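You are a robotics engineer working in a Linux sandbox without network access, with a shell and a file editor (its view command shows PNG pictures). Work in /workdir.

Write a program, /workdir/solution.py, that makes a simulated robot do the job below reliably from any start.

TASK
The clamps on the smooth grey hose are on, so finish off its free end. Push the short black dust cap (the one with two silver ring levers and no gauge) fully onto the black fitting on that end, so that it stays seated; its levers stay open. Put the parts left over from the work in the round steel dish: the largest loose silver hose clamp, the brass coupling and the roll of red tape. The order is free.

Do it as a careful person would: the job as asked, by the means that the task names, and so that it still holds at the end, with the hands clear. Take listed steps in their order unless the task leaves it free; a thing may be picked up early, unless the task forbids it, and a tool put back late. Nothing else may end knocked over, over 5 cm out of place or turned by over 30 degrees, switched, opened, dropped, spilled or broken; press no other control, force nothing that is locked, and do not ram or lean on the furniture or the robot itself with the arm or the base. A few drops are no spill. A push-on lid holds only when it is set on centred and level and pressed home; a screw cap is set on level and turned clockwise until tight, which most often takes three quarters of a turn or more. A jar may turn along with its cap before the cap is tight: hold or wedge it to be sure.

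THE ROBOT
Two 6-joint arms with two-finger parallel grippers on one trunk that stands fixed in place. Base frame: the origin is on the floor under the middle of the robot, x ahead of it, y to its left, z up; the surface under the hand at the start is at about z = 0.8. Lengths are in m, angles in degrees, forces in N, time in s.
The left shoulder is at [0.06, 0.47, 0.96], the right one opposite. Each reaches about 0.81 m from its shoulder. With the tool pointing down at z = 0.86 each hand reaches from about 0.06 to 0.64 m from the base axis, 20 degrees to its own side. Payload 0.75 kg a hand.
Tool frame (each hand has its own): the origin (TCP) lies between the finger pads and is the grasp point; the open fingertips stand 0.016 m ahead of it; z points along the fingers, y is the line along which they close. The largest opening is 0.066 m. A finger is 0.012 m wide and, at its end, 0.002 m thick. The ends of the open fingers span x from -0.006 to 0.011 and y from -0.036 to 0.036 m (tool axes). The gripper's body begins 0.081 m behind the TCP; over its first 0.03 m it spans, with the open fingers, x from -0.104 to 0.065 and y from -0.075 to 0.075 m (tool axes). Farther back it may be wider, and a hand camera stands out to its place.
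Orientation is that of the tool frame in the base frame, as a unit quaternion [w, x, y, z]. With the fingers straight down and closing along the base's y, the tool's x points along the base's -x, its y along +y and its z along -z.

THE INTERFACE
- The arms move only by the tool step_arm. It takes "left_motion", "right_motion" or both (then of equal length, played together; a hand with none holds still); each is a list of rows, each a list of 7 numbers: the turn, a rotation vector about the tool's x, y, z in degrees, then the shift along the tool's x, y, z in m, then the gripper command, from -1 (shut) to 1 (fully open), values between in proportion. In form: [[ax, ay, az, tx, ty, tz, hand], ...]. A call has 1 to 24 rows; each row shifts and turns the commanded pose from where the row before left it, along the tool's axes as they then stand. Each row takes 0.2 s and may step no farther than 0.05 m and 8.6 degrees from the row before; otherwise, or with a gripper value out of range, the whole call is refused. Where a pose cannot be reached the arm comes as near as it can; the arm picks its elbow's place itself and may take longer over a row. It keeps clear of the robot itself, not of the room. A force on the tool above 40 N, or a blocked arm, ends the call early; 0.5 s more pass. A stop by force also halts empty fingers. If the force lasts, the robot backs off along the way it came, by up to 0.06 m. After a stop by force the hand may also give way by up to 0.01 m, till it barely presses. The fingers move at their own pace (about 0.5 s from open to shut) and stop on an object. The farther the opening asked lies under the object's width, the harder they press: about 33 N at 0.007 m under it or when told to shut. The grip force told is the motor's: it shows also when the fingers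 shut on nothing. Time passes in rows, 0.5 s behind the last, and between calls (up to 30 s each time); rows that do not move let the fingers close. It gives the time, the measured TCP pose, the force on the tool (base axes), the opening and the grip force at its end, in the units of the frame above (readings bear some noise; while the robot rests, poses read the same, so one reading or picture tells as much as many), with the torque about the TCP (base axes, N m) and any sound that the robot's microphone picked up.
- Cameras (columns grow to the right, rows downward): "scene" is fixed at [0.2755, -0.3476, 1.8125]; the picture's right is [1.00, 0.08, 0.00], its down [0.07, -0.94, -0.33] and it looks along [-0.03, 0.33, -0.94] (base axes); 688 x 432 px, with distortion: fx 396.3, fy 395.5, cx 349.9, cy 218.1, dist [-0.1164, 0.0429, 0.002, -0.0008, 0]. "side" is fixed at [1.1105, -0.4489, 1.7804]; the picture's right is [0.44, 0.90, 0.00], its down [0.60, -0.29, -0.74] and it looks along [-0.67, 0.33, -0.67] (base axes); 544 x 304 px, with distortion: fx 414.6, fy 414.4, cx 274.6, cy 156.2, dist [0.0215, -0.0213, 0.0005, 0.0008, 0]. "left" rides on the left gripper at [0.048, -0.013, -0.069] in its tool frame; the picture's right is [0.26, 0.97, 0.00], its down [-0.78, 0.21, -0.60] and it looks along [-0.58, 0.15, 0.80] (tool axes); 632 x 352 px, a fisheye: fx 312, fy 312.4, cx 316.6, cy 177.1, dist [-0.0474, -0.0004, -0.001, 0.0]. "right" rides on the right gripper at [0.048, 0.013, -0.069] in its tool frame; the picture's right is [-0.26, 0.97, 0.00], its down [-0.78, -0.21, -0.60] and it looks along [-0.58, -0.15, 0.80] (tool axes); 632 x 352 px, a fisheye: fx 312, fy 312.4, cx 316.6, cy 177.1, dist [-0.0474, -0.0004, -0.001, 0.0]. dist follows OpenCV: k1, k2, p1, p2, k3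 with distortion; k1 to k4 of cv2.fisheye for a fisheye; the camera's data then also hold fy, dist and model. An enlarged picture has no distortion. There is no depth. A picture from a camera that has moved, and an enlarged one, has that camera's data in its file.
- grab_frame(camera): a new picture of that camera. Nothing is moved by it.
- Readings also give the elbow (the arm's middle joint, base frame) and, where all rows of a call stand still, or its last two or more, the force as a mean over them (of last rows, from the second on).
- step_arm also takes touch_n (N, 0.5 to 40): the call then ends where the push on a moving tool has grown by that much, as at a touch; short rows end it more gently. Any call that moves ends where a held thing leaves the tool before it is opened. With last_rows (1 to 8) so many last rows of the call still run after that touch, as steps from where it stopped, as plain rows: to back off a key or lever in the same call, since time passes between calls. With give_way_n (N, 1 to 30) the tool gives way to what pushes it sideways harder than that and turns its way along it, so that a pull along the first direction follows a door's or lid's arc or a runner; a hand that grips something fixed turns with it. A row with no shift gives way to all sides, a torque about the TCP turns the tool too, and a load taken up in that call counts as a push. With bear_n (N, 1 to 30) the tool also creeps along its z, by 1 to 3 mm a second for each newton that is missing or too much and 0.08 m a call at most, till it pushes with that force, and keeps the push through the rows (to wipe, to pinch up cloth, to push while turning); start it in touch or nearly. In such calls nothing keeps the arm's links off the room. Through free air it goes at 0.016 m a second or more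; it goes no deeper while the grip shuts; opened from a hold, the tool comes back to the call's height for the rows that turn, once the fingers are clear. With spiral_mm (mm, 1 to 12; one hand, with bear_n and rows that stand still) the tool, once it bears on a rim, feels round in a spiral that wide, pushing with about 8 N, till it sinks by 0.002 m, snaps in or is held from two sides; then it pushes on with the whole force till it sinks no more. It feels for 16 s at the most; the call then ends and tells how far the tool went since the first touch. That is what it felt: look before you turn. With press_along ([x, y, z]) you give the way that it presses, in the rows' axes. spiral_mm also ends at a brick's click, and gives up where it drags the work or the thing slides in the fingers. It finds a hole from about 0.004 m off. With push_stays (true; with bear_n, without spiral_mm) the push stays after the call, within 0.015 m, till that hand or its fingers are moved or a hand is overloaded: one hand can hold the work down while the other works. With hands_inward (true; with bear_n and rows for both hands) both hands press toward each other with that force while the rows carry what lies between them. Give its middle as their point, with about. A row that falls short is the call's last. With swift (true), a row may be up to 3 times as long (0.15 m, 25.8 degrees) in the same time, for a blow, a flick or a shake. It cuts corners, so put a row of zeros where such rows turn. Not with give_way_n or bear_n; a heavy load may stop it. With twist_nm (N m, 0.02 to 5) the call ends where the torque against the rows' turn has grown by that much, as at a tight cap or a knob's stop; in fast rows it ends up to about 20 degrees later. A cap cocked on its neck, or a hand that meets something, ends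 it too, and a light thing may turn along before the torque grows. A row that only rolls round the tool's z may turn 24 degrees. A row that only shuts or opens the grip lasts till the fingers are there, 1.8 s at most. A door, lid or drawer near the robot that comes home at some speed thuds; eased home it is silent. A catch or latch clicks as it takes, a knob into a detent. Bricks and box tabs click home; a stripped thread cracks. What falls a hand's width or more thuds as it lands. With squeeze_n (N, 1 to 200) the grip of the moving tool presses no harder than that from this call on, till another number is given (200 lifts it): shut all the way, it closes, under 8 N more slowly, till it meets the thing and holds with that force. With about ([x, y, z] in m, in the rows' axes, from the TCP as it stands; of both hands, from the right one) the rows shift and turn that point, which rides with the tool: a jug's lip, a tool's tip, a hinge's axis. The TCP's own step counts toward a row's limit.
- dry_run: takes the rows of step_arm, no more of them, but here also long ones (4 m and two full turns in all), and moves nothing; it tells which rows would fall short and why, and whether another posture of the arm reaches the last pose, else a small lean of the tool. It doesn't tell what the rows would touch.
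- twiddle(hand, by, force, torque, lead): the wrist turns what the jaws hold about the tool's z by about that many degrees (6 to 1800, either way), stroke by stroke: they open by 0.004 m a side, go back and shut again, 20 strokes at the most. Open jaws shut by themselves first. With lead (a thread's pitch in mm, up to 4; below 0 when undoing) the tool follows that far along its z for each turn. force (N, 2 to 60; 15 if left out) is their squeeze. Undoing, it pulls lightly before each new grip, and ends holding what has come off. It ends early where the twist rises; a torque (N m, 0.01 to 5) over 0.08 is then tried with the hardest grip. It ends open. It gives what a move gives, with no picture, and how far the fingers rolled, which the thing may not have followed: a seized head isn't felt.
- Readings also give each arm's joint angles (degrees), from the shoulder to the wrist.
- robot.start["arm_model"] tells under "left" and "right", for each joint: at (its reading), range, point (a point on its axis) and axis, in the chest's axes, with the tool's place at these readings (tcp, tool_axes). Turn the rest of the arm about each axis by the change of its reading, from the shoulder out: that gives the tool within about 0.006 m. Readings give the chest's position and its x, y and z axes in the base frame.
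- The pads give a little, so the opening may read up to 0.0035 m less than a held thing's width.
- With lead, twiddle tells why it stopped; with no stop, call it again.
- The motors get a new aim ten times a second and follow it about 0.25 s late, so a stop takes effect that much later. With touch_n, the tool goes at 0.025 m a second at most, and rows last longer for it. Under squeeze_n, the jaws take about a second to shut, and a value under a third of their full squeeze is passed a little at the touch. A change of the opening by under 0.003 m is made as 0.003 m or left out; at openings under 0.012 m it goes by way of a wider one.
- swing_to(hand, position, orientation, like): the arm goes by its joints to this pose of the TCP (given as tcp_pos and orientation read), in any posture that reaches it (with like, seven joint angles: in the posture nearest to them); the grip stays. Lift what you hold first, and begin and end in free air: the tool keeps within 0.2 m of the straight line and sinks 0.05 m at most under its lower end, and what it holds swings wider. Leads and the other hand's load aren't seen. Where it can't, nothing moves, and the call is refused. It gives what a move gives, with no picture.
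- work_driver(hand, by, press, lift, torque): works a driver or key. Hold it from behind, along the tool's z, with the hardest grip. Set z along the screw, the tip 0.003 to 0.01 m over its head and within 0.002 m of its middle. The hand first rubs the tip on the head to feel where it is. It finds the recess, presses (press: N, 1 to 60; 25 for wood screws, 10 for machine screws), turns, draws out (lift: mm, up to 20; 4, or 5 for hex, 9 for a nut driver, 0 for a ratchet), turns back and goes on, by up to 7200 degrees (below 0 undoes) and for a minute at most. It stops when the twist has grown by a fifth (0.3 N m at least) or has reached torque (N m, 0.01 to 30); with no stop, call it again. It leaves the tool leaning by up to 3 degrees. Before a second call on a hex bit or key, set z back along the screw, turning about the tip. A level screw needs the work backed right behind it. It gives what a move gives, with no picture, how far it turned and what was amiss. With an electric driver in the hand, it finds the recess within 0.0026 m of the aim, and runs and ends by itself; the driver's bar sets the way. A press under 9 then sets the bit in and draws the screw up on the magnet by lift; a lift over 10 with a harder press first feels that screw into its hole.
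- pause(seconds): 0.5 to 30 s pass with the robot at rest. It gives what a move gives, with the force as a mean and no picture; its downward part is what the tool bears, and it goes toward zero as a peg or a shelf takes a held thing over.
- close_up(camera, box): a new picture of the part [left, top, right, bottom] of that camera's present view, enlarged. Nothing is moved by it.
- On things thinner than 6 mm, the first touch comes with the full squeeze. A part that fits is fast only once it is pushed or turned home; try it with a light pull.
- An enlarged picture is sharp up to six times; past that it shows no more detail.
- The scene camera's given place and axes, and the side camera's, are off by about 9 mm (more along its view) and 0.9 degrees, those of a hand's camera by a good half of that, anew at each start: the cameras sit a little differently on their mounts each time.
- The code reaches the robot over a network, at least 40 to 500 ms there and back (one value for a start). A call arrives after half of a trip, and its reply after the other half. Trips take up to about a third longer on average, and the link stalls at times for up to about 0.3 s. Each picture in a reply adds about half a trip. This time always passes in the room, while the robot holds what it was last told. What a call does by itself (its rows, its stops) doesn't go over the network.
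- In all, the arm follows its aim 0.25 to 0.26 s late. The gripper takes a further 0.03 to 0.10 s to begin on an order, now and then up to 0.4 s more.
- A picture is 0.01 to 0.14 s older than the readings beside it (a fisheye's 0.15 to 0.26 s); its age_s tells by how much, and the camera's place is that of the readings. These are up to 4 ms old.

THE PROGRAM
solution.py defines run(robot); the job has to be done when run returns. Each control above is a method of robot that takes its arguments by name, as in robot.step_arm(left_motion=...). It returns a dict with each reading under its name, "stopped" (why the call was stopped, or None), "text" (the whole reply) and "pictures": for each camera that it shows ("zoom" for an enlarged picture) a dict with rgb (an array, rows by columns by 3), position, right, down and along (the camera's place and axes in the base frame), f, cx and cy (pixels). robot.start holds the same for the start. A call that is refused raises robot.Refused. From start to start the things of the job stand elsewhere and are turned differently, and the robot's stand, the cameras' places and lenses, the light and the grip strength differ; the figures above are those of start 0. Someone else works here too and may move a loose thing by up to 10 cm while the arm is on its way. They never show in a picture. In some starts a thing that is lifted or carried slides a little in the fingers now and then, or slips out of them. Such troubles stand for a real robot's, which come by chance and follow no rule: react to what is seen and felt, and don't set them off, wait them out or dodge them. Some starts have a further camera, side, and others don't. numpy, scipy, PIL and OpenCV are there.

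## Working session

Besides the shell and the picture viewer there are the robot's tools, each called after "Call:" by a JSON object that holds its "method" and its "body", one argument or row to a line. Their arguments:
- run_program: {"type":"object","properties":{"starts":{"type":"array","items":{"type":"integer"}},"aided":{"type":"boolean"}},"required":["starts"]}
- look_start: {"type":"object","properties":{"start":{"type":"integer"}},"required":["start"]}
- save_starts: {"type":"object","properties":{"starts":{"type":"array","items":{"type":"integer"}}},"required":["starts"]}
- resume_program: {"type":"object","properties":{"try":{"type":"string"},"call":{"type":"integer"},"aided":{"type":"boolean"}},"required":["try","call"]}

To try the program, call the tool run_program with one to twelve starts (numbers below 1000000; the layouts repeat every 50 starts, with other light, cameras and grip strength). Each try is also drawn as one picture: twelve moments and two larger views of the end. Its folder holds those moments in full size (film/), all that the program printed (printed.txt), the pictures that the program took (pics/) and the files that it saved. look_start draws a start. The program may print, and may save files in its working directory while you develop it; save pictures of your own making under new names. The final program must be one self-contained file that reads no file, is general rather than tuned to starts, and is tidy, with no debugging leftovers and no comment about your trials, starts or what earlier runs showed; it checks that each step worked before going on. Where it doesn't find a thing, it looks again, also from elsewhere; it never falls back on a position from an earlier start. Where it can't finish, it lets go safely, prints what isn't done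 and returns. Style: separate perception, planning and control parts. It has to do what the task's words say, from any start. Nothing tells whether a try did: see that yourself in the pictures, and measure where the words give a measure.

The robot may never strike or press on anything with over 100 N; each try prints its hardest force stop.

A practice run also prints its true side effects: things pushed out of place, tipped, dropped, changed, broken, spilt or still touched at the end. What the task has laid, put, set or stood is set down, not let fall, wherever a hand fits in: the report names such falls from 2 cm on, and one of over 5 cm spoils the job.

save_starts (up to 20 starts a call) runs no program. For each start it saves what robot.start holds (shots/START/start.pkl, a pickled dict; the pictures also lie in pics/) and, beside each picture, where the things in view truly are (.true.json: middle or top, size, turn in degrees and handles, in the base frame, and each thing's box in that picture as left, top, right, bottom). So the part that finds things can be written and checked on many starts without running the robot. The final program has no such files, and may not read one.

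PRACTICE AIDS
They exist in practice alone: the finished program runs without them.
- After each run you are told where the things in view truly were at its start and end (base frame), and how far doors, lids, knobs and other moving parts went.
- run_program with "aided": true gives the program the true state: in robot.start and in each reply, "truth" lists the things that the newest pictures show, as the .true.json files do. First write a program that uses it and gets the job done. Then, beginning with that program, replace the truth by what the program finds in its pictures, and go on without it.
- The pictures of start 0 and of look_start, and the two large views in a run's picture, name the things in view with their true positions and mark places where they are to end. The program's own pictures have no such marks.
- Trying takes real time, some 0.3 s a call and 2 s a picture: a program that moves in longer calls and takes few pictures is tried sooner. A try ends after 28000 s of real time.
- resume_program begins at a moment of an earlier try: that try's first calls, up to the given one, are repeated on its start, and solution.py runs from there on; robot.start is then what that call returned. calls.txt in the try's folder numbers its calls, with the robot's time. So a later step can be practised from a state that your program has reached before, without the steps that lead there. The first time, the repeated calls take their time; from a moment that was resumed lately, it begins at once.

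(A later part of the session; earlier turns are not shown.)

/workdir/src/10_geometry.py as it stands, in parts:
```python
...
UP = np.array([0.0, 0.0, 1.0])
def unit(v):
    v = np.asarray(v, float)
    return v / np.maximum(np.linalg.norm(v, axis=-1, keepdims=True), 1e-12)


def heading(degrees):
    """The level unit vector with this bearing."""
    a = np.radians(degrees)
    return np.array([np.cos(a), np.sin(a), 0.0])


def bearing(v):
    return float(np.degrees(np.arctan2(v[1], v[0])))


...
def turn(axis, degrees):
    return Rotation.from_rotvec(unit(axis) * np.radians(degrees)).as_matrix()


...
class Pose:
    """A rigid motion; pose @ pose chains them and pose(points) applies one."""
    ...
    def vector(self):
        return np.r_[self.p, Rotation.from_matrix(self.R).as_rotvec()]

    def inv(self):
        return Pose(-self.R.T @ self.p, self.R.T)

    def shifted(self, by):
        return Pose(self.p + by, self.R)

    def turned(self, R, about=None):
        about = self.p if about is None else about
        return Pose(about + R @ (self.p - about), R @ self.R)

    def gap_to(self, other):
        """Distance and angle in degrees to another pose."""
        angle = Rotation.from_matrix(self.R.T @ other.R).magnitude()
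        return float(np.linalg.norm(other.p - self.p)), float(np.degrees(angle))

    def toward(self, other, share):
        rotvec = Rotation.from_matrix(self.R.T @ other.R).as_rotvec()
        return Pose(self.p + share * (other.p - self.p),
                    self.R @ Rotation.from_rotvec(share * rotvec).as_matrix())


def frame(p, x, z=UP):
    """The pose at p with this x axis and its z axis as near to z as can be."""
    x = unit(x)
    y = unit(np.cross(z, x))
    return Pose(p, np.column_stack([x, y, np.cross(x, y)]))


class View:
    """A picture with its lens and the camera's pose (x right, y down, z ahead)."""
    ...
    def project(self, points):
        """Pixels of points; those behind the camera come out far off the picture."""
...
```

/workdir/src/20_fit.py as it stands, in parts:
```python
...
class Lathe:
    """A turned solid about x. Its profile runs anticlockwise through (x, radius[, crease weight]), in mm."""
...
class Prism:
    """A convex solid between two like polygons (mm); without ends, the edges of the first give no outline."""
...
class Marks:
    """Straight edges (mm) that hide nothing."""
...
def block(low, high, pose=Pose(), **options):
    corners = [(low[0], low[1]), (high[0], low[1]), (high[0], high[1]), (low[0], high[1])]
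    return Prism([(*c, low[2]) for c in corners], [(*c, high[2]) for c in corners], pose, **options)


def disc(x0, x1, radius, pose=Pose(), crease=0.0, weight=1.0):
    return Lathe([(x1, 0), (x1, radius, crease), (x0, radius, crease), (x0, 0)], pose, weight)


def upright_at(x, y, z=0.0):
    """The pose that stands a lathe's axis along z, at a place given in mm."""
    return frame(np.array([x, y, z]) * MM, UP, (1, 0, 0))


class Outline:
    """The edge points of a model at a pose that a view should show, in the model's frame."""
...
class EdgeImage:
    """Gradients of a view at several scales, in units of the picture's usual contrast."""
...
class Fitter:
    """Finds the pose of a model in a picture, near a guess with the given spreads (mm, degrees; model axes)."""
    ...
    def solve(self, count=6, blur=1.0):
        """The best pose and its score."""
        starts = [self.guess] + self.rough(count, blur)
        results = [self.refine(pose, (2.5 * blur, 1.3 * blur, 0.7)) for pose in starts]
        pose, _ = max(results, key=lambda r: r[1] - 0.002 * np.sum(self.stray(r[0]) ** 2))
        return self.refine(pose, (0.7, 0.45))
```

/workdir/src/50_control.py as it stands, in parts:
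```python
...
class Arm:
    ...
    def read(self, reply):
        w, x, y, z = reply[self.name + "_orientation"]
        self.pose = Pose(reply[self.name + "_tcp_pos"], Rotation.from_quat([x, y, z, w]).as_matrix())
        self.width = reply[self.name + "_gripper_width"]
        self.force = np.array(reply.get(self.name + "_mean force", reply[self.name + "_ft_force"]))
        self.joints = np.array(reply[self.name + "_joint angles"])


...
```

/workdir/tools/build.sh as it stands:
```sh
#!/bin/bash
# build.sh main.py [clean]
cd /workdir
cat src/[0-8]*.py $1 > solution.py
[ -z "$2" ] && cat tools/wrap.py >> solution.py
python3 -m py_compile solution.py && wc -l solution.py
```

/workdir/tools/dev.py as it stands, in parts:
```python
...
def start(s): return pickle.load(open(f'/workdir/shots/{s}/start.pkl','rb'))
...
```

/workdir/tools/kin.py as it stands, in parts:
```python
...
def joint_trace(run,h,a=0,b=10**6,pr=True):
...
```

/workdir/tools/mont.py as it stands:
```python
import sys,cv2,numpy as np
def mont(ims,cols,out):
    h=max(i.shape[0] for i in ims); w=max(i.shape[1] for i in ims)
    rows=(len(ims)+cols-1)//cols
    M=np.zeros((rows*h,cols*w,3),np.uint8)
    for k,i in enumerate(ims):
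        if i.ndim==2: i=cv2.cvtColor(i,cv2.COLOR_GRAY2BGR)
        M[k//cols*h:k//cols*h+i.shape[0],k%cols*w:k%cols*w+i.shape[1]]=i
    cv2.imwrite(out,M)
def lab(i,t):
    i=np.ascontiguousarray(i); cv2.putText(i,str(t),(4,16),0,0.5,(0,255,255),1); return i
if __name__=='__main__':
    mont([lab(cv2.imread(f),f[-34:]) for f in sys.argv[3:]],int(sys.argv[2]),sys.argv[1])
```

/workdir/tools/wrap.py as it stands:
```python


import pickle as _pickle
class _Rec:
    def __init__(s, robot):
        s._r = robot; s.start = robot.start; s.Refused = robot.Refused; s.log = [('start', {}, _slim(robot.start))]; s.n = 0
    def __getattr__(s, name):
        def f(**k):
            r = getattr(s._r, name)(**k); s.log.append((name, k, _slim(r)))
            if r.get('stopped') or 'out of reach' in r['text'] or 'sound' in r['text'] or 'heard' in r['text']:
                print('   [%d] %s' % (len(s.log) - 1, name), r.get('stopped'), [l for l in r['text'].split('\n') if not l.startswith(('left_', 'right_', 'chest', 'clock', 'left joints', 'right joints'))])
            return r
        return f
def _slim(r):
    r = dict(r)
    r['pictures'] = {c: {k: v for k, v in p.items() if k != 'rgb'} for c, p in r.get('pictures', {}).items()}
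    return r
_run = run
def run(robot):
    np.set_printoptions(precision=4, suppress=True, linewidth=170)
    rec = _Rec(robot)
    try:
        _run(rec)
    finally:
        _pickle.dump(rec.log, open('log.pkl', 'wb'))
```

View /workdir/v/a.png

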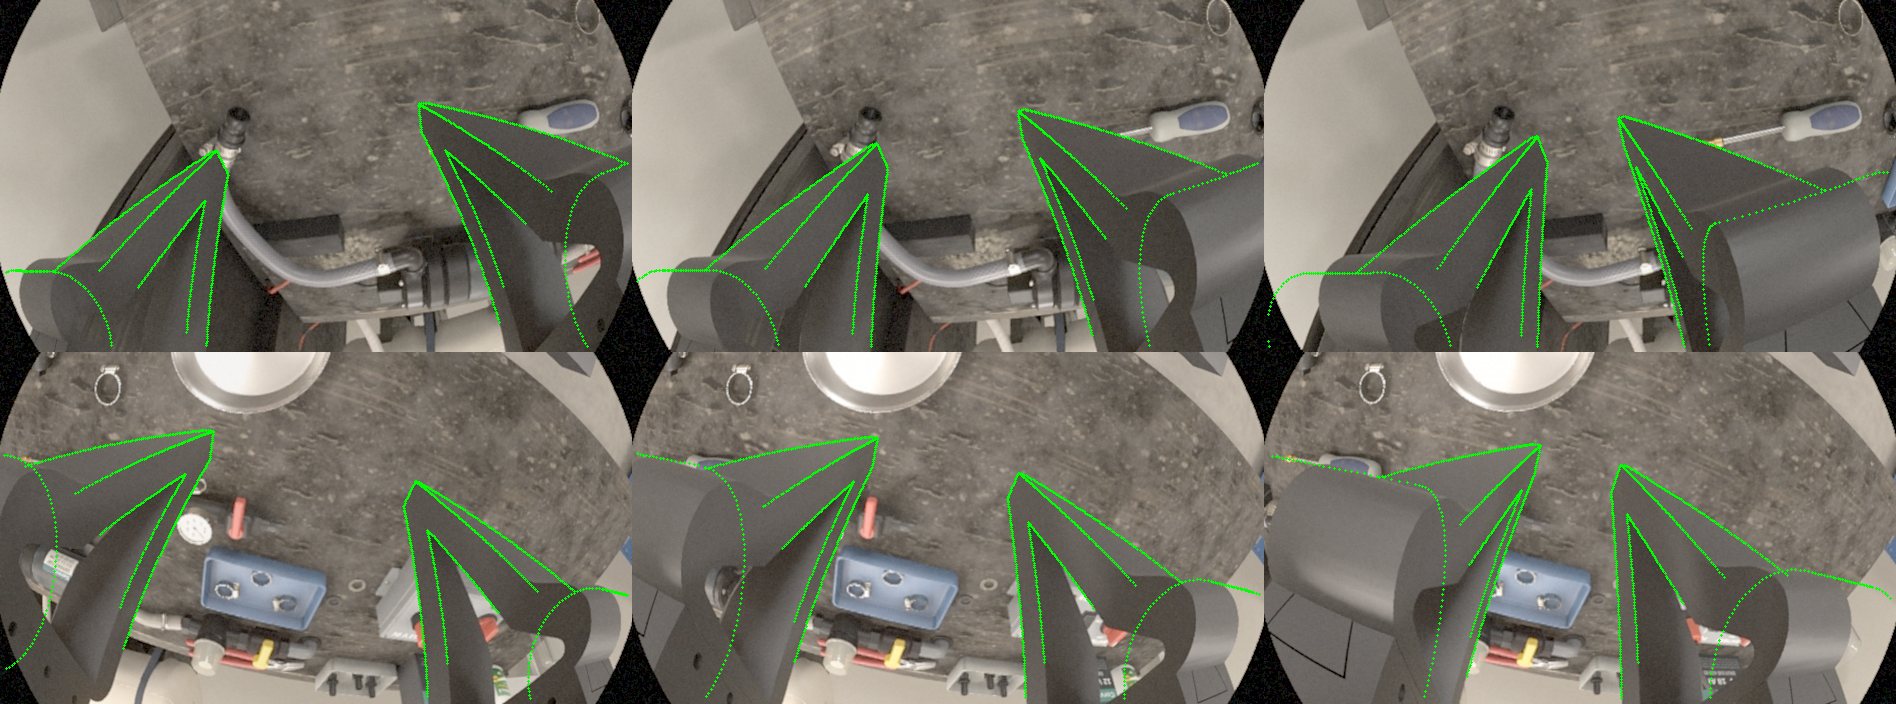

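```bash
cd /workdir; head -40 runs/006_start7/printed.txt | cut -c1-170; cat > /tmp/a.py <<'E'
exec(open('/workdir/tools/dev.py').read())
joint_trace('runs/006_start7','left',0,36)
print()
joint_trace('runs/005_start3','right',44,75)
E
python3 /tmp/a.py
```

```text
arrive [-0.4  3.4  4.7] aim [0. 0. 0.] [-15.   23.3  -3.7]
zero [0.  2.7 4.7] aim [0. 0. 0.] [-15.01  25.04  -3.3 ]
zero [0.  2.7 4.7] aim [0. 0. 0.] [-14.5   25.22  -3.29]
zero [0.  2.7 4.7] aim [0. 0. 0.] [-14.9   25.16  -3.38]
zero [0.  2.7 4.7] aim [0. 0. 0.] [-14.72  24.98  -3.33]
zero5 [0.  2.7 4.8] aim [0. 0. 0.] [-14.94  24.96  -3.63]
zero5 [0.  2.7 4.8] aim [0. 0. 0.] [-14.87  25.05  -3.39]
step [0.7 2.  6. ] aim [0.  0.  1.5] [-15.2  24.6  -3.8]
step [0.6 2.1 6.7] aim [0. 0. 3.] [-15.2  24.1  -2.6]
step [0.8 2.1 8. ] aim [0.  0.  4.5] [-14.4  24.3  -3.7]
step [0.8 1.8 9. ] aim [0. 0. 6.] [-15.1  24.3  -3.8]
step [0.8 1.8 9. ] aim [0.  0.  7.5] [-7.2 13.3 -2.4]
step [0.8 1.8 9. ] aim [0. 0. 6.] [-5.4  9.3 -0.2]
step [0.8 1.8 9. ] aim [0.  0.  4.5] [-10.1  16.2  -0.8]
step [1.  1.5 9.3] aim [0. 0. 3.] [-5.2  8.3  2.6]
step [ 1.4  0.9 10. ] aim [0.  0.  1.5] [0.6 0.6 4.9]
step [1.5 0.5 8.3] aim [0. 0. 0.] [-0.6  2.3  5. ]
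step [1.6 0.4 7.6] aim [ 0.   0.  -1.5] [ 3.7 -5.6  6.2]
step [1.6 0.4 6.4] aim [ 0.  0. -3.] [ 2.2 -5.   5.4]
step [1.6 0.4 6.4] aim [ 1.0607  1.0607 -3.    ] [ 3.  -5.4  6. ]
step [1.6 0.7 5.1] aim [ 2.1213  2.1213 -3.    ] [ 3.6 -5.6  7.4]
step [2.3 2.5 2.6] aim [ 3.182  3.182 -3.   ] [ 3.6 -8.5  6.1]
step [3.2 3.1 2.7] aim [ 4.2426  4.2426 -3.    ] [ 3.7 -7.1  4.6]
step [4.  4.3 0.4] aim [ 5.3033  5.3033 -3.    ] [ 5.7 -9.8  6.2]
step [ 4.2  4.5 -0.4] aim [ 4.2426  4.2426 -3.    ] [ 3.4 -6.2  4. ]
step [ 4.4  4.6 -0.4] aim [ 3.182  3.182 -3.   ] [ 4.9 -5.1  3.7]
step [ 4.   4.3 -0.4] aim [ 2.1213  2.1213 -3.    ] [-5.5 10.7 -0.2]
step [ 2.3  3.5 -0.3] aim [ 1.0607  1.0607 -3.    ] [-10.8  18.3  -1.4]
step [1.8 3.  0. ] aim [ 0.  0. -3.] [-13.7  24.7  -3. ]
step [1.3 1.6 0. ] aim [-1.0607 -1.0607 -3.    ] [-15.1  25.1  -3.9]
step [ 0.  -0.5  0. ] aim [-2.1213 -2.1213 -3.    ] [-14.3  26.1  -3.1]
[-0.1294 -0.2241 -0.9659]
above [ 0.4907 -0.3263  0.8587] [1.8726 3.3287 6.7222] [4.17 2.35 5.95] [-0.07, 0.39, -0.05] 0.0549 [0.478, -0.331, 0.817] -132.0 87
down [ 0.4857 -0.3327  0.829 ] [0.7548 3.653  6.    ] [4.22 2.22 5.56] [-0.05, 0.4, -0.07] 0.0549 [0.478, -0.331, 0.817] -132.0 87
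shut [ 0.4857 -0.3328  0.8288] [0.7548 3.553  5.8   ] [7.39 3.7  7.8 ] [-0.09, 0.41, -0.08] 0.0288 [0.477, -0.334, 0.817] -130.0 87
lift [ 0.4795 -0.3364  0.8464] [ -5.4452  -0.047  -16.6   ] [ -0.57   0.14 -10.57] [0.08, -0.37, 0.16] 0.0288 [0.47, -0.338, 0.835] -129.0 87
carry [ 0.4731 -0.2924  0.8596] [ -1.8452  -6.047  -13.4   ] [18.03  4.66 -4.98] [-0.41, 0.47, -0.16] 0.0288 [0.463, -0.289, 0.846] -142.0 68
carry [ 0.469  -0.2459  0.8815] [-0.9452 -9.547  -1.5   ] [-17.98 -15.57  -3.93] [0.08, -0.07, -0.51] 0.0288 [0.459, -0.241, 0.868] -151.0 61
carry [ 0.4684 -0.2105  0.8812] [  3.4548 -14.147   -1.8   ] [-17.85 -19.84  -4.08] [-0.02, -0.09, -0.57] 0.0291 [0.459, -0.205, 0.868] -155.0 61
carry [ 0.4637 -0.1867  0.8812] [  8.7548 -20.347   -1.8   ] [-14.39 -23.47  -3.7 ] [0.09, -0.07, -0.64] 0.0291 [0.454, -0.182, 0.867] -156.0 62
1 10   42.73    6.52  105.92   26.80   28.15  -36.79 | -0.13 -1.10  0.53  0.73 -0.95 -0.64 |  0.41 -1.01  4.18 -0.24  2.18  0.05
3 7   58.12   43.48   54.35    2.10   37.21   -3.09 |  0.13  1.05 -1.05 -0.06  0.04  0.18 | -0.42 -2.39 -6.36 -0.06 -4.13 -0.02
4 1   58.16   43.73   53.87    1.89   37.49   -2.93 |  0.09  0.80 -0.57  0.15 -0.24  0.02 |  1.30 -2.09 -6.41  0.22 -4.22 -0.04
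5 1   58.16   43.73   53.87    1.89   37.49   -2.93 |  0.09  0.80 -0.57  0.15 -0.24  0.02 | -0.18 -1.59 -6.18 -0.05 -4.23 -0.03
6 1   58.16   43.73   53.87    1.89   37.49   -2.93 |  0.09  0.80 -0.57  0.15 -0.24  0.02 |  0.49 -1.54 -6.08  0.09 -4.14 -0.00
7 1   58.16   43.73   53.87    1.89   37.49   -2.93 |  0.09  0.80 -0.57  0.15 -0.24  0.02 | -0.03 -2.02 -6.36 -0.04 -4.21 -0.04
8 5   58.16   43.72   53.85    1.89   37.51   -2.93 |  0.09  0.81 -0.56  0.15 -0.26  0.02 |  0.18 -2.21 -6.46 -0.00 -4.23 -0.06
9 5   58.16   43.72   53.85    1.89   37.51   -2.93 |  0.09  0.81 -0.56  0.15 -0.26  0.02 |  0.80 -1.90 -6.25  0.13 -4.17 -0.04
10 1   58.12   43.86   53.44    2.00   37.64   -3.02 |  0.13  0.61 -0.33  0.03 -0.16  0.12 | -0.04 -2.36 -6.47  0.01 -4.24 -0.03
11 1   58.12   43.80   53.42    1.99   37.73   -3.01 |  0.13  0.62 -0.49  0.03  0.00  0.13 | -0.27 -1.51 -5.86 -0.01 -4.01  0.01
12 1   58.12   43.87   52.97    1.90   38.25   -2.95 |  0.13  0.50 -0.24  0.10 -0.27  0.08 |  0.30 -2.21 -6.23  0.09 -4.12  0.00
13 1   58.10   43.88   52.78    2.07   38.37   -3.05 |  0.15  0.44 -0.25 -0.07 -0.15  0.19 | -0.11 -2.23 -6.29 -0.01 -4.16 -0.02
14 1   58.10   43.88   52.78    2.07   38.37   -3.05 |  0.15  0.39 -0.44 -0.08  0.09  0.21 |  0.58 -1.34 -3.38  0.13 -2.14 -0.01
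15 1   58.10   43.88   52.78    2.07   38.37   -3.05 |  0.15  0.44 -0.25 -0.07 -0.15  0.19 |  0.18 -0.10 -1.93  0.02 -1.49 -0.02
16 1   58.10   43.88   52.78    2.07   38.37   -3.05 |  0.15  0.49 -0.05 -0.06 -0.40  0.18 | -0.11 -0.75 -3.89 -0.04 -2.99 -0.04
17 1   58.12   43.91   52.71    1.97   38.32   -2.98 |  0.13  0.51  0.21  0.05 -0.59  0.10 | -0.11  1.38 -0.99 -0.02 -1.43  0.02
18 1   58.12   43.91   52.72    1.94   38.02   -2.92 |  0.13  0.56  0.39  0.09 -0.53  0.02 |  0.55  2.97  1.71  0.10  0.26  0.01
19 1   58.14   44.08   52.74    1.93   37.83   -2.91 |  0.11  0.45  0.56  0.11 -0.58 -0.00 |  0.41  3.01  1.36  0.07 -0.05  0.03
20 1   58.13   44.14   52.76    1.94   37.75   -2.92 |  0.12  0.45  0.72  0.11 -0.74 -0.01 |  0.17  3.88  3.49  0.07  1.40  0.04
21 1   58.13   44.18   52.91    1.94   37.55   -2.93 |  0.12  0.47  0.74  0.12 -0.78 -0.01 | -0.53  3.31  2.89 -0.07  1.08  0.04
22 1   58.13   44.18   52.91    1.94   37.55   -2.93 | -0.04  0.37  0.92  0.30 -0.86 -0.27 | -0.21  3.73  3.29 -0.01  1.28  0.05
23 1   58.06   44.22   53.05    2.27   37.49   -3.46 | -0.12  0.24  0.95  0.16 -0.87  0.00 |  0.09  4.74  4.03  0.03  1.57  0.04
24 1   57.89   44.07   53.74    2.54   37.08   -3.73 | -0.10  0.30  0.43  0.07 -0.53  0.02 | -0.97  3.85  3.90 -0.16  1.71  0.03
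25 1   57.78   44.06   53.75    2.68   37.09   -3.91 | -0.14  0.23  0.59  0.13 -0.61 -0.06 | -0.45  2.81  3.04 -0.01  1.34  0.08
26 1   57.66   44.07   54.10    2.76   36.87   -4.10 | -0.17  0.13  0.40  0.23 -0.46 -0.14 | -0.22  4.00  4.42 -0.05  2.09  0.02
27 1   57.56   44.12   54.12    3.17   36.88   -4.53 |  0.08  0.16  0.21 -0.37 -0.39  0.56 | -0.27  2.50  2.72 -0.09  1.22 -0.01
28 1   57.63   44.19   53.94    2.67   37.09   -4.01 |  0.16  0.18  0.23 -0.06 -0.54  0.29 |  0.98  2.30  2.57  0.12  1.18 -0.01
29 1   57.68   44.20   53.92    2.61   37.10   -3.92 |  0.26  0.26  0.08 -0.18 -0.48  0.47 |  0.63 -0.23 -2.26  0.05 -1.69 -0.04
30 1   57.88   44.13   54.03    2.38   37.05   -3.60 |  0.22  0.42 -0.20 -0.14 -0.36  0.41 |  0.31 -0.98 -4.32  0.01 -2.99 -0.06
31 1   57.98   44.10   54.09    2.12   36.90   -3.25 |  0.27  0.55 -0.44 -0.06 -0.13  0.31 |  0.85 -2.12 -6.28  0.20 -4.18  0.03
32 1   58.10   44.35   53.63    1.97   37.11   -3.04 |  0.30  0.39 -0.14 -0.09 -0.27  0.36 |  0.17 -2.60 -6.68  0.05 -4.30 -0.01
33 1   58.30   44.62   53.14    1.89   37.27   -2.79 |  0.26  0.22  0.16 -0.19 -0.34  0.36 |  0.93 -2.08 -6.40  0.16 -4.26 -0.02
34 10   42.90    8.35   82.28    0.17   89.72   12.36 |  0.05 -1.22  0.71 -0.16  0.21  0.54 | -0.08  0.48  5.42  0.03  4.07  0.04

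44 3   38.77   14.98   81.02   -0.19   83.76   38.40 |  0.23 -0.83  0.38 -0.32 -0.32  0.60 | -0.08  0.19  2.15  0.05  1.43  0.01
46 6   54.16   31.92   79.72   -0.01   68.64   53.66 | -0.01  1.39 -1.46  0.05 -0.18  0.43 |  0.07 -1.27 -4.96  0.17 -3.51  0.07
47 1   54.23   33.67   77.77   -0.09   68.36   54.21 | -0.09  1.05 -1.03  0.17 -0.05  0.31 |  0.53 -1.85 -5.40  0.32 -3.37  0.10
48 1   54.27   33.90   77.44   -0.09   68.46   54.26 | -0.21  0.45 -0.19  0.30 -0.06  0.14 |  0.02  0.83  0.47  0.11 -0.12  0.04
49 1   54.04   33.87   77.47    0.24   68.82   54.25 | -0.10 -0.11  0.60  0.10 -0.43 -0.02 | -0.15  0.92  1.39  0.05  0.88  0.03
50 1   54.05   33.89   78.30    0.18   68.63   54.05 |  0.00 -0.69  0.56 -0.04 -0.60  0.02 | -0.77  1.47  3.49 -0.24  1.84 -0.00
54 1   54.20   33.31   75.87    0.03   72.82   54.03 | -0.05 -2.03 -0.13  0.01  0.19  0.06 |  0.60 -3.63 -1.63  0.10  0.58 -0.02
55 1   54.18   31.55   75.08    0.19   73.78   53.96 | -0.08 -2.18  0.32 -0.14 -0.50  0.19 | -0.38 -3.18 -1.57 -0.04  0.50 -0.01
56 1   54.18   31.49   75.07    0.09   73.79   53.99 | -0.11 -2.40  1.00 -0.20 -1.28  0.29 | -0.09 -2.02  0.82 -0.19  1.49 -0.03
57 1   54.20   30.90   75.99   -0.10   72.34   54.30 | -0.15 -2.03  0.76 -0.06 -0.61  0.09 | -0.13  0.31  5.37 -0.16  3.83  0.02
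58 1   54.13   30.89   76.18   -0.07   72.31   54.22 | -0.14 -1.66  0.33  0.05  0.09 -0.04 | -0.41  0.29  4.81 -0.08  3.75  0.01
62 12   53.72   37.91   67.34   -0.11   74.62  143.06 | -0.07  0.34  0.08  0.13 -0.32  0.54 | -0.25 -2.11 -5.68 -0.13 -3.59 -0.00
63 1   53.66   38.19   67.28    0.03   74.49  143.61 | -0.08  0.40  0.21  0.14 -0.52  0.53 | -0.07  0.70 -1.00  0.04 -1.43  0.03
64 1   53.55   38.40   67.15    0.28   74.49  143.59 |  0.02  0.25  0.48 -0.12 -0.71  0.54 | -0.67  0.31 -2.51 -0.10 -2.52  0.05
68 18   52.54   32.88   79.39    0.04   69.82    2.43 | -0.13 -1.82  0.75 -0.04 -0.98 -0.06 | -0.52  0.41  5.42 -0.11  3.75 -0.00
69 1   52.41   30.80   80.59    0.11   68.35    2.17 | -0.12 -1.48  0.21 -0.13 -0.46  0.14 | -0.41  0.38  5.35 -0.27  3.68 -0.08
73 8   67.64   25.79   98.21  -36.91   49.77   90.16 |  0.33  0.16  0.53 -0.47 -0.10  1.07 | -0.61  1.60  2.59  0.30  1.37 -0.04
74 1   67.92   25.73   98.87  -37.36   49.72   91.61 |  0.38  0.40  0.38 -0.48 -0.15  0.69 |  0.31  2.04  2.47  0.55  0.58 -0.05
75 1   68.05   25.79   98.98  -37.44   49.90   91.42 |  0.29  0.56  0.14 -0.43 -0.39  0.50 |  1.15 -0.15 -2.97 -0.49 -1.59 -0.09
```

```bash
cd /workdir; cat > src/30_models.py <<'E'


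# ---------------------------------------------------------------------------
# Perception: the shapes of the things (mm)
# ---------------------------------------------------------------------------

def cap_model():
    """Origin in the middle of the mouth, x out of it, the open levers along y."""
    parts = [Lathe([(0, 13.8, 0.6), (0, 17.9), (-0.2, 18.25, 0.5), (-0.5, 18.4), (-34.8, 18.4), (-36.9, 17.5, 0.5),
                    (-37.9, 15.3), (-37.9, 0), (-28, 0), (-28, 12.6), (-1.9, 12.6)]),
             block((-49, -1.2, -8.6), (-37.9, 1.2, 8.6), weight=0.7)]
    bar = [(-1.6, -3.6), (-1, -4.2), (1, -4.2), (1.6, -3.6), (1.6, 3.6), (1, 4.2), (-1, 4.2), (-1.6, 3.6)]
    wire = [(0.65 * np.cos(a), 8.2 + 0.65 * np.sin(a)) for a in np.radians(np.arange(0, 360, 60))]
    for side in (Pose(), Pose(R=turn((1, 0, 0), 180))):
        parts += [block((-17.8, 17, 5.4), (-4.6, 25.7, 7.8), side, weight=0.7),
                  block((-17.8, 17, -7.8), (-4.6, 25.7, -5.4), side, weight=0.7),
                  disc(-8.9, 8.9, 1.0, side @ upright_at(-11.2, 21.1), crease=1.0, weight=2.0),
                  disc(-4.7, 4.7, 5.05, side @ upright_at(-14.5, 23.9), crease=0.3),
                  Prism([(0, *p) for p in bar], [(40.1, *p) for p in bar],
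                        side @ frame(np.array([-7, 21.8, 0]) * MM, heading(50.1)), ends=False),
                  Lathe(wire, side @ upright_at(23.5, 45.8), weight=0.6)]
    return parts


def fitting_model():
    """Origin at the plug's tip, x out of it; with the two clamps and the hose's end."""
    parts = [Lathe([(0, 7.9, 0.7), (0, 10.5, 0.5), (-2.9, 11.7), (-8.2, 11.7, 0.7), (-10.1, 9.8), (-12, 8.8),
                    (-14, 8.8), (-15.9, 9.8), (-17.9, 11.7, 0.6), (-25.1, 11.7, 0.4), (-26.2, 13.9), (-28.8, 15),
                    (-29.9, 15), (-32.5, 13.9), (-33.7, 11.2), (-33.7, 10.9), (-66, 10.9), (-66, 0), (-20, 0),
                    (-20, 7.9)]),
             Lathe([(-34.3, 10.9), (-34.3, 11.6, 1.0), (-45.2, 11.6, 1.0), (-45.2, 10.9)], weight=1.3),
             Lathe([(-49.2, 9), (-49.2, 13.2, 1.0), (-60, 13.2, 1.0), (-60, 9)], Pose(np.array([0, 1.6, -0.5]) * MM))]
    for roll, x, y in ((-14, -54.6, 18.9), (-105, -39.8, 16.7)):
        screw = Pose(R=turn((1, 0, 0), roll)) @ upright_at(x, y)
        parts += [disc(8, 13.4, 4.4, screw, crease=0.5, weight=0.7), disc(-6.5, 8, 4.3, screw, weight=0.5)]
    return parts


def fingers_model(opening, pose=Pose(), weight=1.0):
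    """Both fingers, in the tool frame."""
    parts = []
    for s in (1, -1):
        at = pose @ Pose((0, s * opening / 2, 0))
        root = [(-23.4, s * 5.4, -42), (18.7, s * 5.4, -42), (18.7, s * 26.8, -42), (-23.4, s * 26.8, -42)]
        tip = [(-3.2, 0, 17), (6.8, 0, 17), (6.8, s * 2, 17), (-3.2, s * 2, 17)]
        window = [((0.8, s * 1.6, -1), (x, s * 5, -38)) for x in (-12, 8.3)]
        parts += [Prism(root, tip, at, weight, crease=0.3, ends=False), Marks(window, at, weight),
                  disc(5.4, 28, 12, at @ frame(np.array([20, 0, -59]) * MM, (0, s, 0)), weight=0),
                  block((-28, s * 5.6, -70), (20, s * 28, -42), at, weight=0)]
    return parts


CAP = cap_model()
FITTING = fitting_model()
E
cat > src/50_control.py <<'E'


# ---------------------------------------------------------------------------
# Control: the arms and cameras
# ---------------------------------------------------------------------------

FULL_OPENING = 0.066


class Arm:
    """What is known of one arm: its readings, the pose that it was last told and where its camera sits."""

    def __init__(self, name, start):
        self.name = name
        self.side = 1 if name == "left" else -1
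        self.shoulder = np.array([0.06, 0.47 * self.side, 0.96])
        self.grip = 1.0
        self.read(start)
        self.aim = self.pose
        self.mount = self.pose.inv() @ View(start["pictures"][name]).pose
        self.mount_error = Pose()

    def read(self, reply):
        w, x, y, z = reply[self.name + "_orientation"]
        self.pose = Pose(reply[self.name + "_tcp_pos"], Rotation.from_quat([x, y, z, w]).as_matrix())
        self.width = reply[self.name + "_gripper_width"]
        self.force = np.array(reply.get(self.name + "_mean force", reply[self.name + "_ft_force"]))
        self.joints = np.array(reply[self.name + "_joint angles"])

    def fingers(self):
        return [(part, self.pose) for part in fingers_model(self.width)]


def row_between(a, b, grip):
    step = (a.inv() @ b).vector()
    return [*np.degrees(step[3:]).tolist(), *step[:3].tolist(), float(grip)]


def rows_needed(a, b, pace):
    distance, angle = a.gap_to(b)
    return max(1, int(np.ceil(max(distance / pace, angle / 8.0) - 1e-6)))


class Rig:
    """The robot's arms and cameras, driven in the base frame."""

    def __init__(self, robot):
        self.robot = robot
        self.left, self.right = Arm("left", robot.start), Arm("right", robot.start)
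        self.arms = {"left": self.left, "right": self.right}
        self.reply = robot.start

    def take(self, reply):
        self.reply = reply
        for arm in self.arms.values():
            arm.read(reply)
        return reply

    def play(self, paths, **options):
        """Plays equally long lists of poses; False where the robot did not get through them."""
        count = len(next(iter(paths.values())))
        for first in range(0, count, 24):
            motions = {}
            for arm, path in paths.items():
                poses = [arm.aim] + path[first:first + 24]
                motions[arm.name + "_motion"] = [row_between(a, b, arm.grip) for a, b in zip(poses, poses[1:])]
                arm.aim = poses[-1]
            reply = self.take(self.robot.step_arm(**motions, **options))
            if reply["stopped"] or "out of reach" in reply["text"]:
                for arm in paths:
                    arm.aim = arm.pose
                return False
        return True

    def move(self, arm, *goals, pace=0.035, **options):
        path, last = [], arm.aim
        for goal in goals:
            count = rows_needed(last, goal, pace)
            path += [last.toward(goal, (i + 1) / count) for i in range(count)]
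            last = goal
        return self.play({arm: path}, **options)

    def move_both(self, left_goal, right_goal, pace=0.035, **options):
        goals = {self.left: left_goal, self.right: right_goal}
        count = max(rows_needed(arm.aim, goal, pace) for arm, goal in goals.items())
        return self.play({arm: [arm.aim.toward(goal, (i + 1) / count) for i in range(count)]
                          for arm, goal in goals.items()}, **options)

    def lead(self, arm, goal, within=0.0015, tries=5, pace=0.012):
        """Leads the soft arm on, by what it still lacks, until it reads the goal."""
        for attempt in range(tries):
            distance, angle = arm.pose.gap_to(goal)
            if distance < within and angle < 1.5:
                return True
            step = arm.pose.toward(goal, 1.0 if attempt == 0 or distance > 0.005 else 0.7)
            aim = Pose(arm.aim.p + step.p - arm.pose.p, step.R @ arm.pose.R.T @ arm.aim.R)
            ahead, twist = goal.gap_to(aim)
            if not self.move(arm, goal.toward(aim, min(1.0, 0.035 / (ahead + 1e-9), 8 / (twist + 1e-9))), pace=pace):
                break
        return arm.pose.gap_to(goal)[0] < within

    def set_grip(self, arm, opening, squeeze=200):
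        arm.grip = float(np.clip(2 * opening / FULL_OPENING - 1, -1, 1))
        return self.play({arm: [arm.aim] * 3}, squeeze_n=squeeze)

    def rest(self, seconds=0.5):
        return self.take(self.robot.pause(seconds=seconds))

    def placed(self, view, camera):
        """Corrects a view's pose for how a hand's camera really sits."""
        if camera in self.arms:
            arm = self.arms[camera]
            view.pose = arm.pose @ arm.mount_error.inv() @ arm.pose.inv() @ view.pose
        return view

    def lens(self, camera):
        """The camera's whole view as it stands now, without a new picture."""
        view = View(self.robot.start["pictures"][camera])
        if camera in self.arms:
            view.pose = self.arms[camera].pose @ self.arms[camera].mount
        return self.placed(view, camera)

    def picture(self, camera):
        return self.placed(View(self.robot.grab_frame(camera=camera)["pictures"][camera]), camera)

    def close_up(self, camera, points):
        """An enlargement of the square round these points, moved to lie within the camera's picture."""
        lens = self.lens(camera)
        size = np.array([lens.width, lens.height])
        pixels = np.clip(lens.project(points), 0, size)
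        low, high = pixels.min(0), pixels.max(0)
        half = int(np.clip((high - low).max() / 2, 30, size.min() // 2))
        u, v = np.clip(np.round((low + high) / 2), half, size - half).astype(int).tolist()
        reply = self.robot.close_up(camera=camera, box=[u - half, v - half, u + half, v + half])
        return self.placed(View(reply["pictures"]["zoom"]), camera)


def hand_pose(p, camera_side, pitch=0.0, roll=0.0):
    """Fingers down, the camera's side on that bearing; pitch leans the hand to that side, roll about it."""
    x = heading(camera_side)
    upright = frame(p, x, -UP)
    return upright.turned(turn(x, roll) @ turn(np.cross(UP, x), pitch))
E
cat > src/55_sight.py <<'E'


def ball(middle, radius):
    """Points on the surface of a sphere."""
    return middle + radius * unit([d for d in np.ndindex(3, 3, 3) if d != (1, 1, 1)] - np.ones(3))


def calibrate(rig, arm):
    image = EdgeImage(rig.picture(arm.name))
    seen, score = Fitter(fingers_model(arm.width), image, arm.pose, (4, 3, 4.5, 0.5, 0.5, 0.5)).solve(8)
    arm.mount_error = arm.mount_error @ arm.pose.inv() @ seen
    print('calib', arm.name, arm.mount_error.p * 1000, round(score, 2))


def surroundings(rig, arm, parts, guess, margin):
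    points = guess(Outline(parts, guess, rig.lens(arm.name), arm.fingers()).points)[::5]
    return np.concatenate([points + d for d in ball(np.zeros(3), margin)])


def look(rig, arm, parts, guess, spreads, others=()):
    image = EdgeImage(rig.close_up(arm.name, surroundings(rig, arm, parts, guess, (4 + 1.5 * max(spreads[:3])) * MM)))
    pose, score = Fitter(parts, image, guess, spreads, arm.fingers() + list(others)).solve(blur=max(1.0, max(spreads[:3]) / 6))
    note(image.view, [(parts, pose, arm.fingers() + list(others))], guess, pose, score)
    return pose, score
E
cat >> tools/wrap.py <<'E'
_shots = [0]
def note(view, items, guess=None, pose=None, score=0, tag=''):
    im = (255 * (view.rgb[..., ::-1] / 255.) ** 0.6).astype(np.uint8).copy()
    for j, (parts, where, others) in enumerate(items):
        o = Outline(parts, where, view, others)
        for p in view.project(where(o.points))[::2]:
            cv2.circle(im, (int(round(p[0])), int(round(p[1]))), 1, [(0, 255, 0), (255, 100, 255), (255, 255, 0)][j % 3], -1)
    _shots[0] += 1
    cv2.putText(im, '%d %s %.2f' % (_shots[0], tag, score), (4, 22), 0, 0.7, (0, 255, 255), 2)
    cv2.imwrite('fit%03d.jpg' % _shots[0], im)
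    if guess is not None:
        d = (guess.inv() @ pose).vector()
        print('  fit%d %s score %.2f moved' % (_shots[0], tag, score), np.round(d[:3] * 1000, 1), np.round(np.degrees(d[3:]), 1), 'at', np.round(pose.p, 4), 'yaw %.1f pitch %.1f' % (bearing(pose.R[:, 0]), np.degrees(np.arcsin(pose.R[2, 0]))))
E
cat > exp/e4.py <<'E'
def mm(*v): return np.array(v,float)*MM
def st(t,a): print(t,a.name,'p',a.pose.p,'off',np.round((a.aim.p-a.pose.p)*1000,1),'F',a.force,'w %.1f'%(a.width*1000),a.joints[[0,1,3,4,5,6]])
def run(robot):
    rig=Rig(robot); L,R=rig.left,rig.right
    T={t['name']:t for t in robot.start['truth']}
    c=np.array(T['dust cap']['centre']); F=c+[0.109,-0.261,-0.001]
    calibrate(rig,L); calibrate(rig,R)
    rig.move(L,hand_pose([0.30,0.22,1.05],200))
    cap=frame(c+[-0.024,0,0],heading(180))
    def grasp(cap): return hand_pose(cap(mm(-30.5,0,0))+mm(0,0,6),bearing(cap.R[:,0]),18,0)
    rig.set_grip(R,0.058)
    rig.move(R,grasp(cap).shifted([0,0,0.12]),grasp(cap).shifted([0,0,0.06]))
    for h,sp in ((0.03,(10,10,8,4,4,6)),(0.0,(3,3,3,2,2,2))):
        cap,s=look(rig,R,CAP,cap,sp); rig.lead(R,grasp(cap).shifted([0,0,h]),0.002); st('cap',R)
    cap,s=look(rig,R,CAP,cap,(2,2,2,2,2,2)); print('err',(grasp(cap).p-R.pose.p)*1000)
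    rig.lead(R,grasp(cap),0.002)
    rig.set_grip(R,0); st('shut',R)
    held=R.pose.inv()@cap
    rig.move(R,R.pose.shifted([0,0,0.11]),pace=0.02)
    cap,s=look(rig,R,CAP,R.pose@held,(2,2,2,3,3,3)); held=R.pose.inv()@cap
    meet=frame([0.38,-0.10,0.925],heading(-58))
    rig.move(R,meet@held.inv()); rig.lead(R,meet@held.inv(),0.004); st('meet',R)
    cap,s=look(rig,R,CAP,R.pose@held,(1,1,1,2,2,2)); held=R.pose.inv()@cap
    def end_on(cap,back):
        x=cap.R[:,0]; return frame(cap(mm(-30-back,0,0)),np.cross(x,UP),x) if False else Pose(cap(mm(-30-back,0,0)),np.column_stack([unit(np.cross(x,UP)),np.cross(x,unit(np.cross(x,UP))),x]))
    G=end_on(cap,100); print('G',G.p,bearing(G.R[:,0]))
    az=bearing(G.p-L.shoulder); r=heading(az)
    up=hand_pose(L.shoulder+0.40*r+[0,0,0.03],az-90)
    flat=Pose(L.shoulder+0.53*r+[0,0,0.0],turn(np.cross(r,UP),90)@up.R)
    rig.move(L,up,flat); st('flat',L); rig.move(L,G); rig.lead(L,G,0.004); st('standoff',L)
    both=CAP+fingers_model(R.width,held.inv())
    rig.picture('left'); rig.picture('scene')
    for back,sp in ((65,(10,10,10,5,5,5)),(35,(4,4,4,3,3,3)),(0,(3,3,3,2,2,2))):
        cap,s=look(rig,L,both,cap,sp); rig.lead(L,end_on(cap,back),0.002); st('approach',L)
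    cap,s=look(rig,L,both,cap,(2,2,2,2,2,2)); print('err',(end_on(cap,0).p-L.pose.p)*1000)
    rig.picture('right')
    rig.set_grip(L,0); st('shut',L); held=L.pose.inv()@cap
    rig.set_grip(R,0.058); rig.move(R,R.pose@Pose([0,0,-0.10]),pace=0.015); st('away',R)
    cap,s=look(rig,L,CAP,L.pose@held,(2,2,2,3,3,3)); held=L.pose.inv()@cap; print('held',held.p,held.R)
    rig.picture('left')
    rig.move(L,L.aim@Pose([0,0,-0.04]))
    plug=frame(F+0.033*heading(138)+[0,0,0.004],heading(138)+[0,0,0.09])
    def hold(plug): return hand_pose(plug(mm(-43,0,0))+mm(0,0,5),bearing(-plug.R[:,0])+6,-8,-17)
    print(hold(plug).R[:,2])
    rig.set_grip(R,0.055)
    rig.move(R,hold(plug).shifted([-0.02,0.04,0.16]),hold(plug).shifted([0,0.01,0.06])); st('over',R)
    rig.picture('right')
    for h,sp in ((0.03,(10,10,8,4,4,6)),(0.0,(3,3,3,2,2,2))):
        plug,s=look(rig,R,FITTING,plug,sp); rig.lead(R,hold(plug)@Pose([0,0,-h]),0.002); st('plug',R)
    plug,s=look(rig,R,FITTING,plug,(2,2,2,2,2,2)); print('err',(hold(plug).p-R.pose.p)*1000)
    rig.lead(R,hold(plug),0.002)
    rig.set_grip(R,0); st('shut',R); grip=R.pose.inv()@plug
    rig.picture('right')
    plug,s=look(rig,R,FITTING,plug,(3,3,3,6,4,4)); grip=R.pose.inv()@plug
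    P=R.pose
    for d,side,pitch,roll in (([0,0.005,0.05],-40,-8,-17),([-0.005,0.06,0.08],-50,-4,-10),([-0.012,0.12,0.09],-64,0,-5)):
        G=hand_pose(P.p+d,side,pitch,roll); rig.move(R,G,pace=0.012); rig.lead(R,G,0.004); st('carry',R)
        plug,s=look(rig,R,FITTING,R.pose@grip,(3,3,3,8,8,6)); grip=R.pose.inv()@plug
    rig.picture('scene')
    cap=Pose(plug(mm(40,0,0)),frame((0,0,0),-plug.R[:,0]).R)
    rig.move(L,cap@held.inv()@Pose([0,0,-0.03])); rig.lead(L,cap@held.inv(),0.003); st('face',L)
    rig.picture('right'); rig.picture('left'); rig.picture('scene')
    both=CAP+fingers_model(L.width,held.inv())
    cap,s=look(rig,R,both,L.pose@held,(10,10,10,5,5,5),[(p,plug) for p in FITTING])
E
tools/build.sh exp/e4.py
```

```text
758 solution.py
```

Call:
{"method": "run_program", "body": {
  "starts": [3],
  "aided": true
}}

```text
start 3: the program ran to its end; ended at 86 s after 86 calls; force stops 0; side effects: adapter was pushed out of place; adapter is still touched; dust cap is still touched; picture: runs/008_start3/film.png
truly, at the start (base frame, m): wide hose clamp middle [0.402, 0.062, 0.805], turned -176.0 degrees; steel parts dish middle [0.322, 0.229, 0.821], turned 62.0 degrees; cam adapter middle [0.478, -0.331, 0.817], turned -132.0 degrees; brass coupling middle [0.301, 0.01, 0.814], turned -174.0 degrees; insulating tape middle [0.258, -0.105, 0.809], turned -96.0 degrees; wide clamp screw middle [0.382, 0.048, 0.805], turned to -0.0 degrees (shut 0.0, open 720.0); dust cap first cam lever middle [0.341, -0.036, 0.818], turned to 125.0 degrees (shut 0.0, open 125.0); dust cap middle [0.369, -0.07, 0.818], turned 90.0 degrees; dust cap second cam lever middle [0.341, -0.104, 0.818], turned to 125.0 degrees (shut 0.0, open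 125.0); gauge coupler first cam lever middle [0.509, 0.191, 0.818], turned to 0.0 degrees (shut 0.0, open 125.0); nut driver middle [0.528, -0.028, 0.816], turned 94.0 degrees; test valve lever middle [0.516, 0.265, 0.845], turned to 0.0 degrees (shut 0.0, open 90.0); gauge coupler middle [0.532, 0.24, 0.827], turned -177.0 degrees; gauge coupler second cam lever middle [0.56, 0.193, 0.818], turned to 0.0 degrees (shut 0.0, open 125.0); rear clamp screw middle [0.484, -0.359, 0.827], turned to 0.0 degrees (shut 0.0, open 1980.0); hose clamp middle [0.622, 0.31, 0.809], turned -170.0 degrees
truly, at the end (base frame, m): wide hose clamp middle [0.402, 0.062, 0.805], turned -176.0 degrees; steel parts dish middle [0.322, 0.229, 0.821], turned 62.0 degrees; cam adapter middle [0.465, -0.211, 0.9], turned -162.0 degrees; brass coupling middle [0.288, 0.03, 0.814], turned -173.0 degrees; insulating tape middle [0.258, -0.105, 0.809], turned -96.0 degrees; dust cap middle [0.44, -0.126, 0.946], turned -159.0 degrees; front clamp screw middle [0.459, -0.218, 0.886], turned to 0.0 degrees (shut 0.0, open 720.0); rear clamp screw middle [0.457, -0.241, 0.904], turned to 0.0 degrees (shut 0.0, open 1980.0); dust cap second cam lever middle [0.481, -0.139, 0.932], turned to 124.7 degrees (shut 0.0, open 125.0); dust cap first cam lever middle [0.416, -0.163, 0.939], turned to 124.8 degrees (shut 0.0, open 125.0); outlet hose middle [0.581, -0.278, 0.877]; pump outlet clamp screw middle [0.634, -0.206, 0.855], turned to 630.0 degrees (shut 0.0, open 720.0); nut driver middle [0.528, -0.028, 0.816], turned 94.0 degrees; timber offcut middle [0.642, -0.314, 0.818], turned 91.0 degrees; wide clamp screw middle [0.382, 0.048, 0.805], turned to -0.0 degrees (shut 0.0, open 720.0);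 pump wire middle [0.741, -0.332, 0.824]
truly, parts that move: wide clamp screw turns from 0 (shut) to 720 (open) degrees: -0 at the start, -0 to -0 on the way, -0 at the end; dust cap first cam lever turns from 0 (shut) to 125 (open) degrees: 125 at the start, 124.8 to 125 on the way, 124.8 at the end; dust cap second cam lever turns from 0 (shut) to 125 (open) degrees: 125 at the start, 124.6 to 125 on the way, 124.7 at the end; gauge coupler first cam lever turns from 0 (shut) to 125 (open) degrees: 0 at the start, 0 to 0 on the way, 0 at the end; test valve lever turns from 0 (shut) to 90 (open) degrees: 0 at the start, 0 to 0 on the way, 0 at the end; gauge coupler second cam lever turns from 0 (shut) to 125 (open) degrees: 0 at the start, 0 to 0 on the way, 0 at the end; rear clamp screw turns from 0 (shut) to 1980 (open) degrees: 0 at the start, 0 to 0 on the way, 0 at the end; pump outlet clamp screw turns from 0 (shut) to 720 (open) degrees: 630 at the start, 630 to 630 on the way, 630 at the end
3779 -0.1018  0.9245] yaw -57.1 pitch 5.5
err [ 1.7316 -2.3266 -0.8865]
shut left p [ 0.3604 -0.0748  0.9214] off [ 1.5 -1.6 -4.8] F [-5.92  8.92  4.59] w 36.7 [ 62.9  42.1 101.3   6.4 -59.3  86.3]
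away right p [ 0.3717 -0.1041  1.0076] off [-1.3 -2.6 15.2] F [ 1.3  1.2 -8.1] w 58.2 [ 41.6  18.8  77.1  20.   77.4 -78.7]
  fit10  score 0.45 moved [ 2.4 -0.4  0.7] [ 0.5 -1.2 -0.6] at [ 0.3787 -0.1053  0.9262] yaw -57.9 pitch 6.7
held [ 0.0004 -0.0006  0.0347] [[ 0.0079 -0.9979  0.0642]
 [-0.0173 -0.0643 -0.9978]
 [ 0.9998  0.0068 -0.0178]]
[-0.0576 -0.316  -0.947 ]
over right p [ 0.4839 -0.3228  0.8843] off [ 1.4 -4.8 -2.2] F [1.7 0.9 5. ] w 55.3 [  25.5   30.6   81.6  -14.8   78.9 -115.3]
  fit11  score 0.47 moved [ 9.  -3.7  0.7] [ 0.3 -3.1 -0.1] at [ 0.4494 -0.3002  0.8225] yaw 137.9 pitch 8.3
plug right p [ 0.4831 -0.3204  0.8487] off [-0.9 -0.8 -0.5] F [-0.6 -1.9  2.8] w 55.3 [  26.    34.    83.2  -15.5   74.7 -113.3]
  fit12  score 0.52 moved [-2.3  1.4  0.4] [-0.2 -0.  -0.5] at [ 0.4502 -0.3028  0.8226] yaw 137.3 pitch 8.3
plug right p [ 0.4816 -0.3317  0.8216] off [-0.1 -4.2 -4.7] F [-0.7  0.5  5. ] w 55.3 [  25.1   35.7   86.2  -16.4   70.3 -112. ]
  fit13  score 0.50 moved [-2.8  1.7  0. ] [ 0.   0.  -0.5] at [ 0.451  -0.306   0.8222] yaw 136.8 pitch 8.2
err [ 0.4421 -3.4057 -0.5188]
shut right p [ 0.4818 -0.3347  0.8203] off [ 0.1 -4.6 -3.9] F [3.9  4.17 8.52] w 25.7 [  24.5   35.7   86.5  -16.1   69.8 -112.4]
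  fit14  score 0.52 moved [-4.3  2.1 -0.8] [0.3 3.  0.5] at [ 0.4526 -0.3103  0.8208] yaw 137.3 pitch 5.2
carry right p [ 0.4834 -0.3298  0.8714] off [ 6.1  1.6 19.8] F [17.9  7.6 -5.9] w 24.8 [  24.6   32.1   81.9  -14.5   78.4 -111.2]
  fit15  score 0.52 moved [1.  0.7 0.7] [ 1.8 -2.8  0.8] at [ 0.4547 -0.3034  0.8727] yaw 134.3 pitch 8.0
carry right p [ 0.4776 -0.2752  0.8983] off [ 5.1  6.5 22.2] F [ 4.2 -0.8 -9.5] w 24.7 [  27.5   31.3   76.4   -5.8   81.8 -100.9]
  fit16  score 0.50 moved [ 0.6 -0.3  2.5] [ 0.3 -3.7 -1.6] at [ 0.4543 -0.2441  0.9053] yaw 123.3 pitch 16.6
carry right p [ 0.4696 -0.2171  0.9083] off [ 0.4 12.9  4. ] F [-15.5 -16.7  -3.9] w 24.7 [ 31.5  32.1  72.5   0.6  80.9 -83.8]
  fit17  score 0.48 moved [-0.  -0.5  0.6] [-1.  -0.9 -0.3] at [ 0.4551 -0.1819  0.9184] yaw 109.8 pitch 21.6
face left p [ 0.4319 -0.119   0.9461] off [-1.8  1.  -2.4] F [ 3.  -4.5  1. ] w 36.4 [ 53.4  41.6  72.7 -85.  -15.1 172.3]
  fit18  score 0.21 moved [-5.8 -0.3  7.7] [ 0.   0.9 -0.9] at [ 0.4416 -0.1471  0.9428] yaw -71.2 pitch -22.1
```

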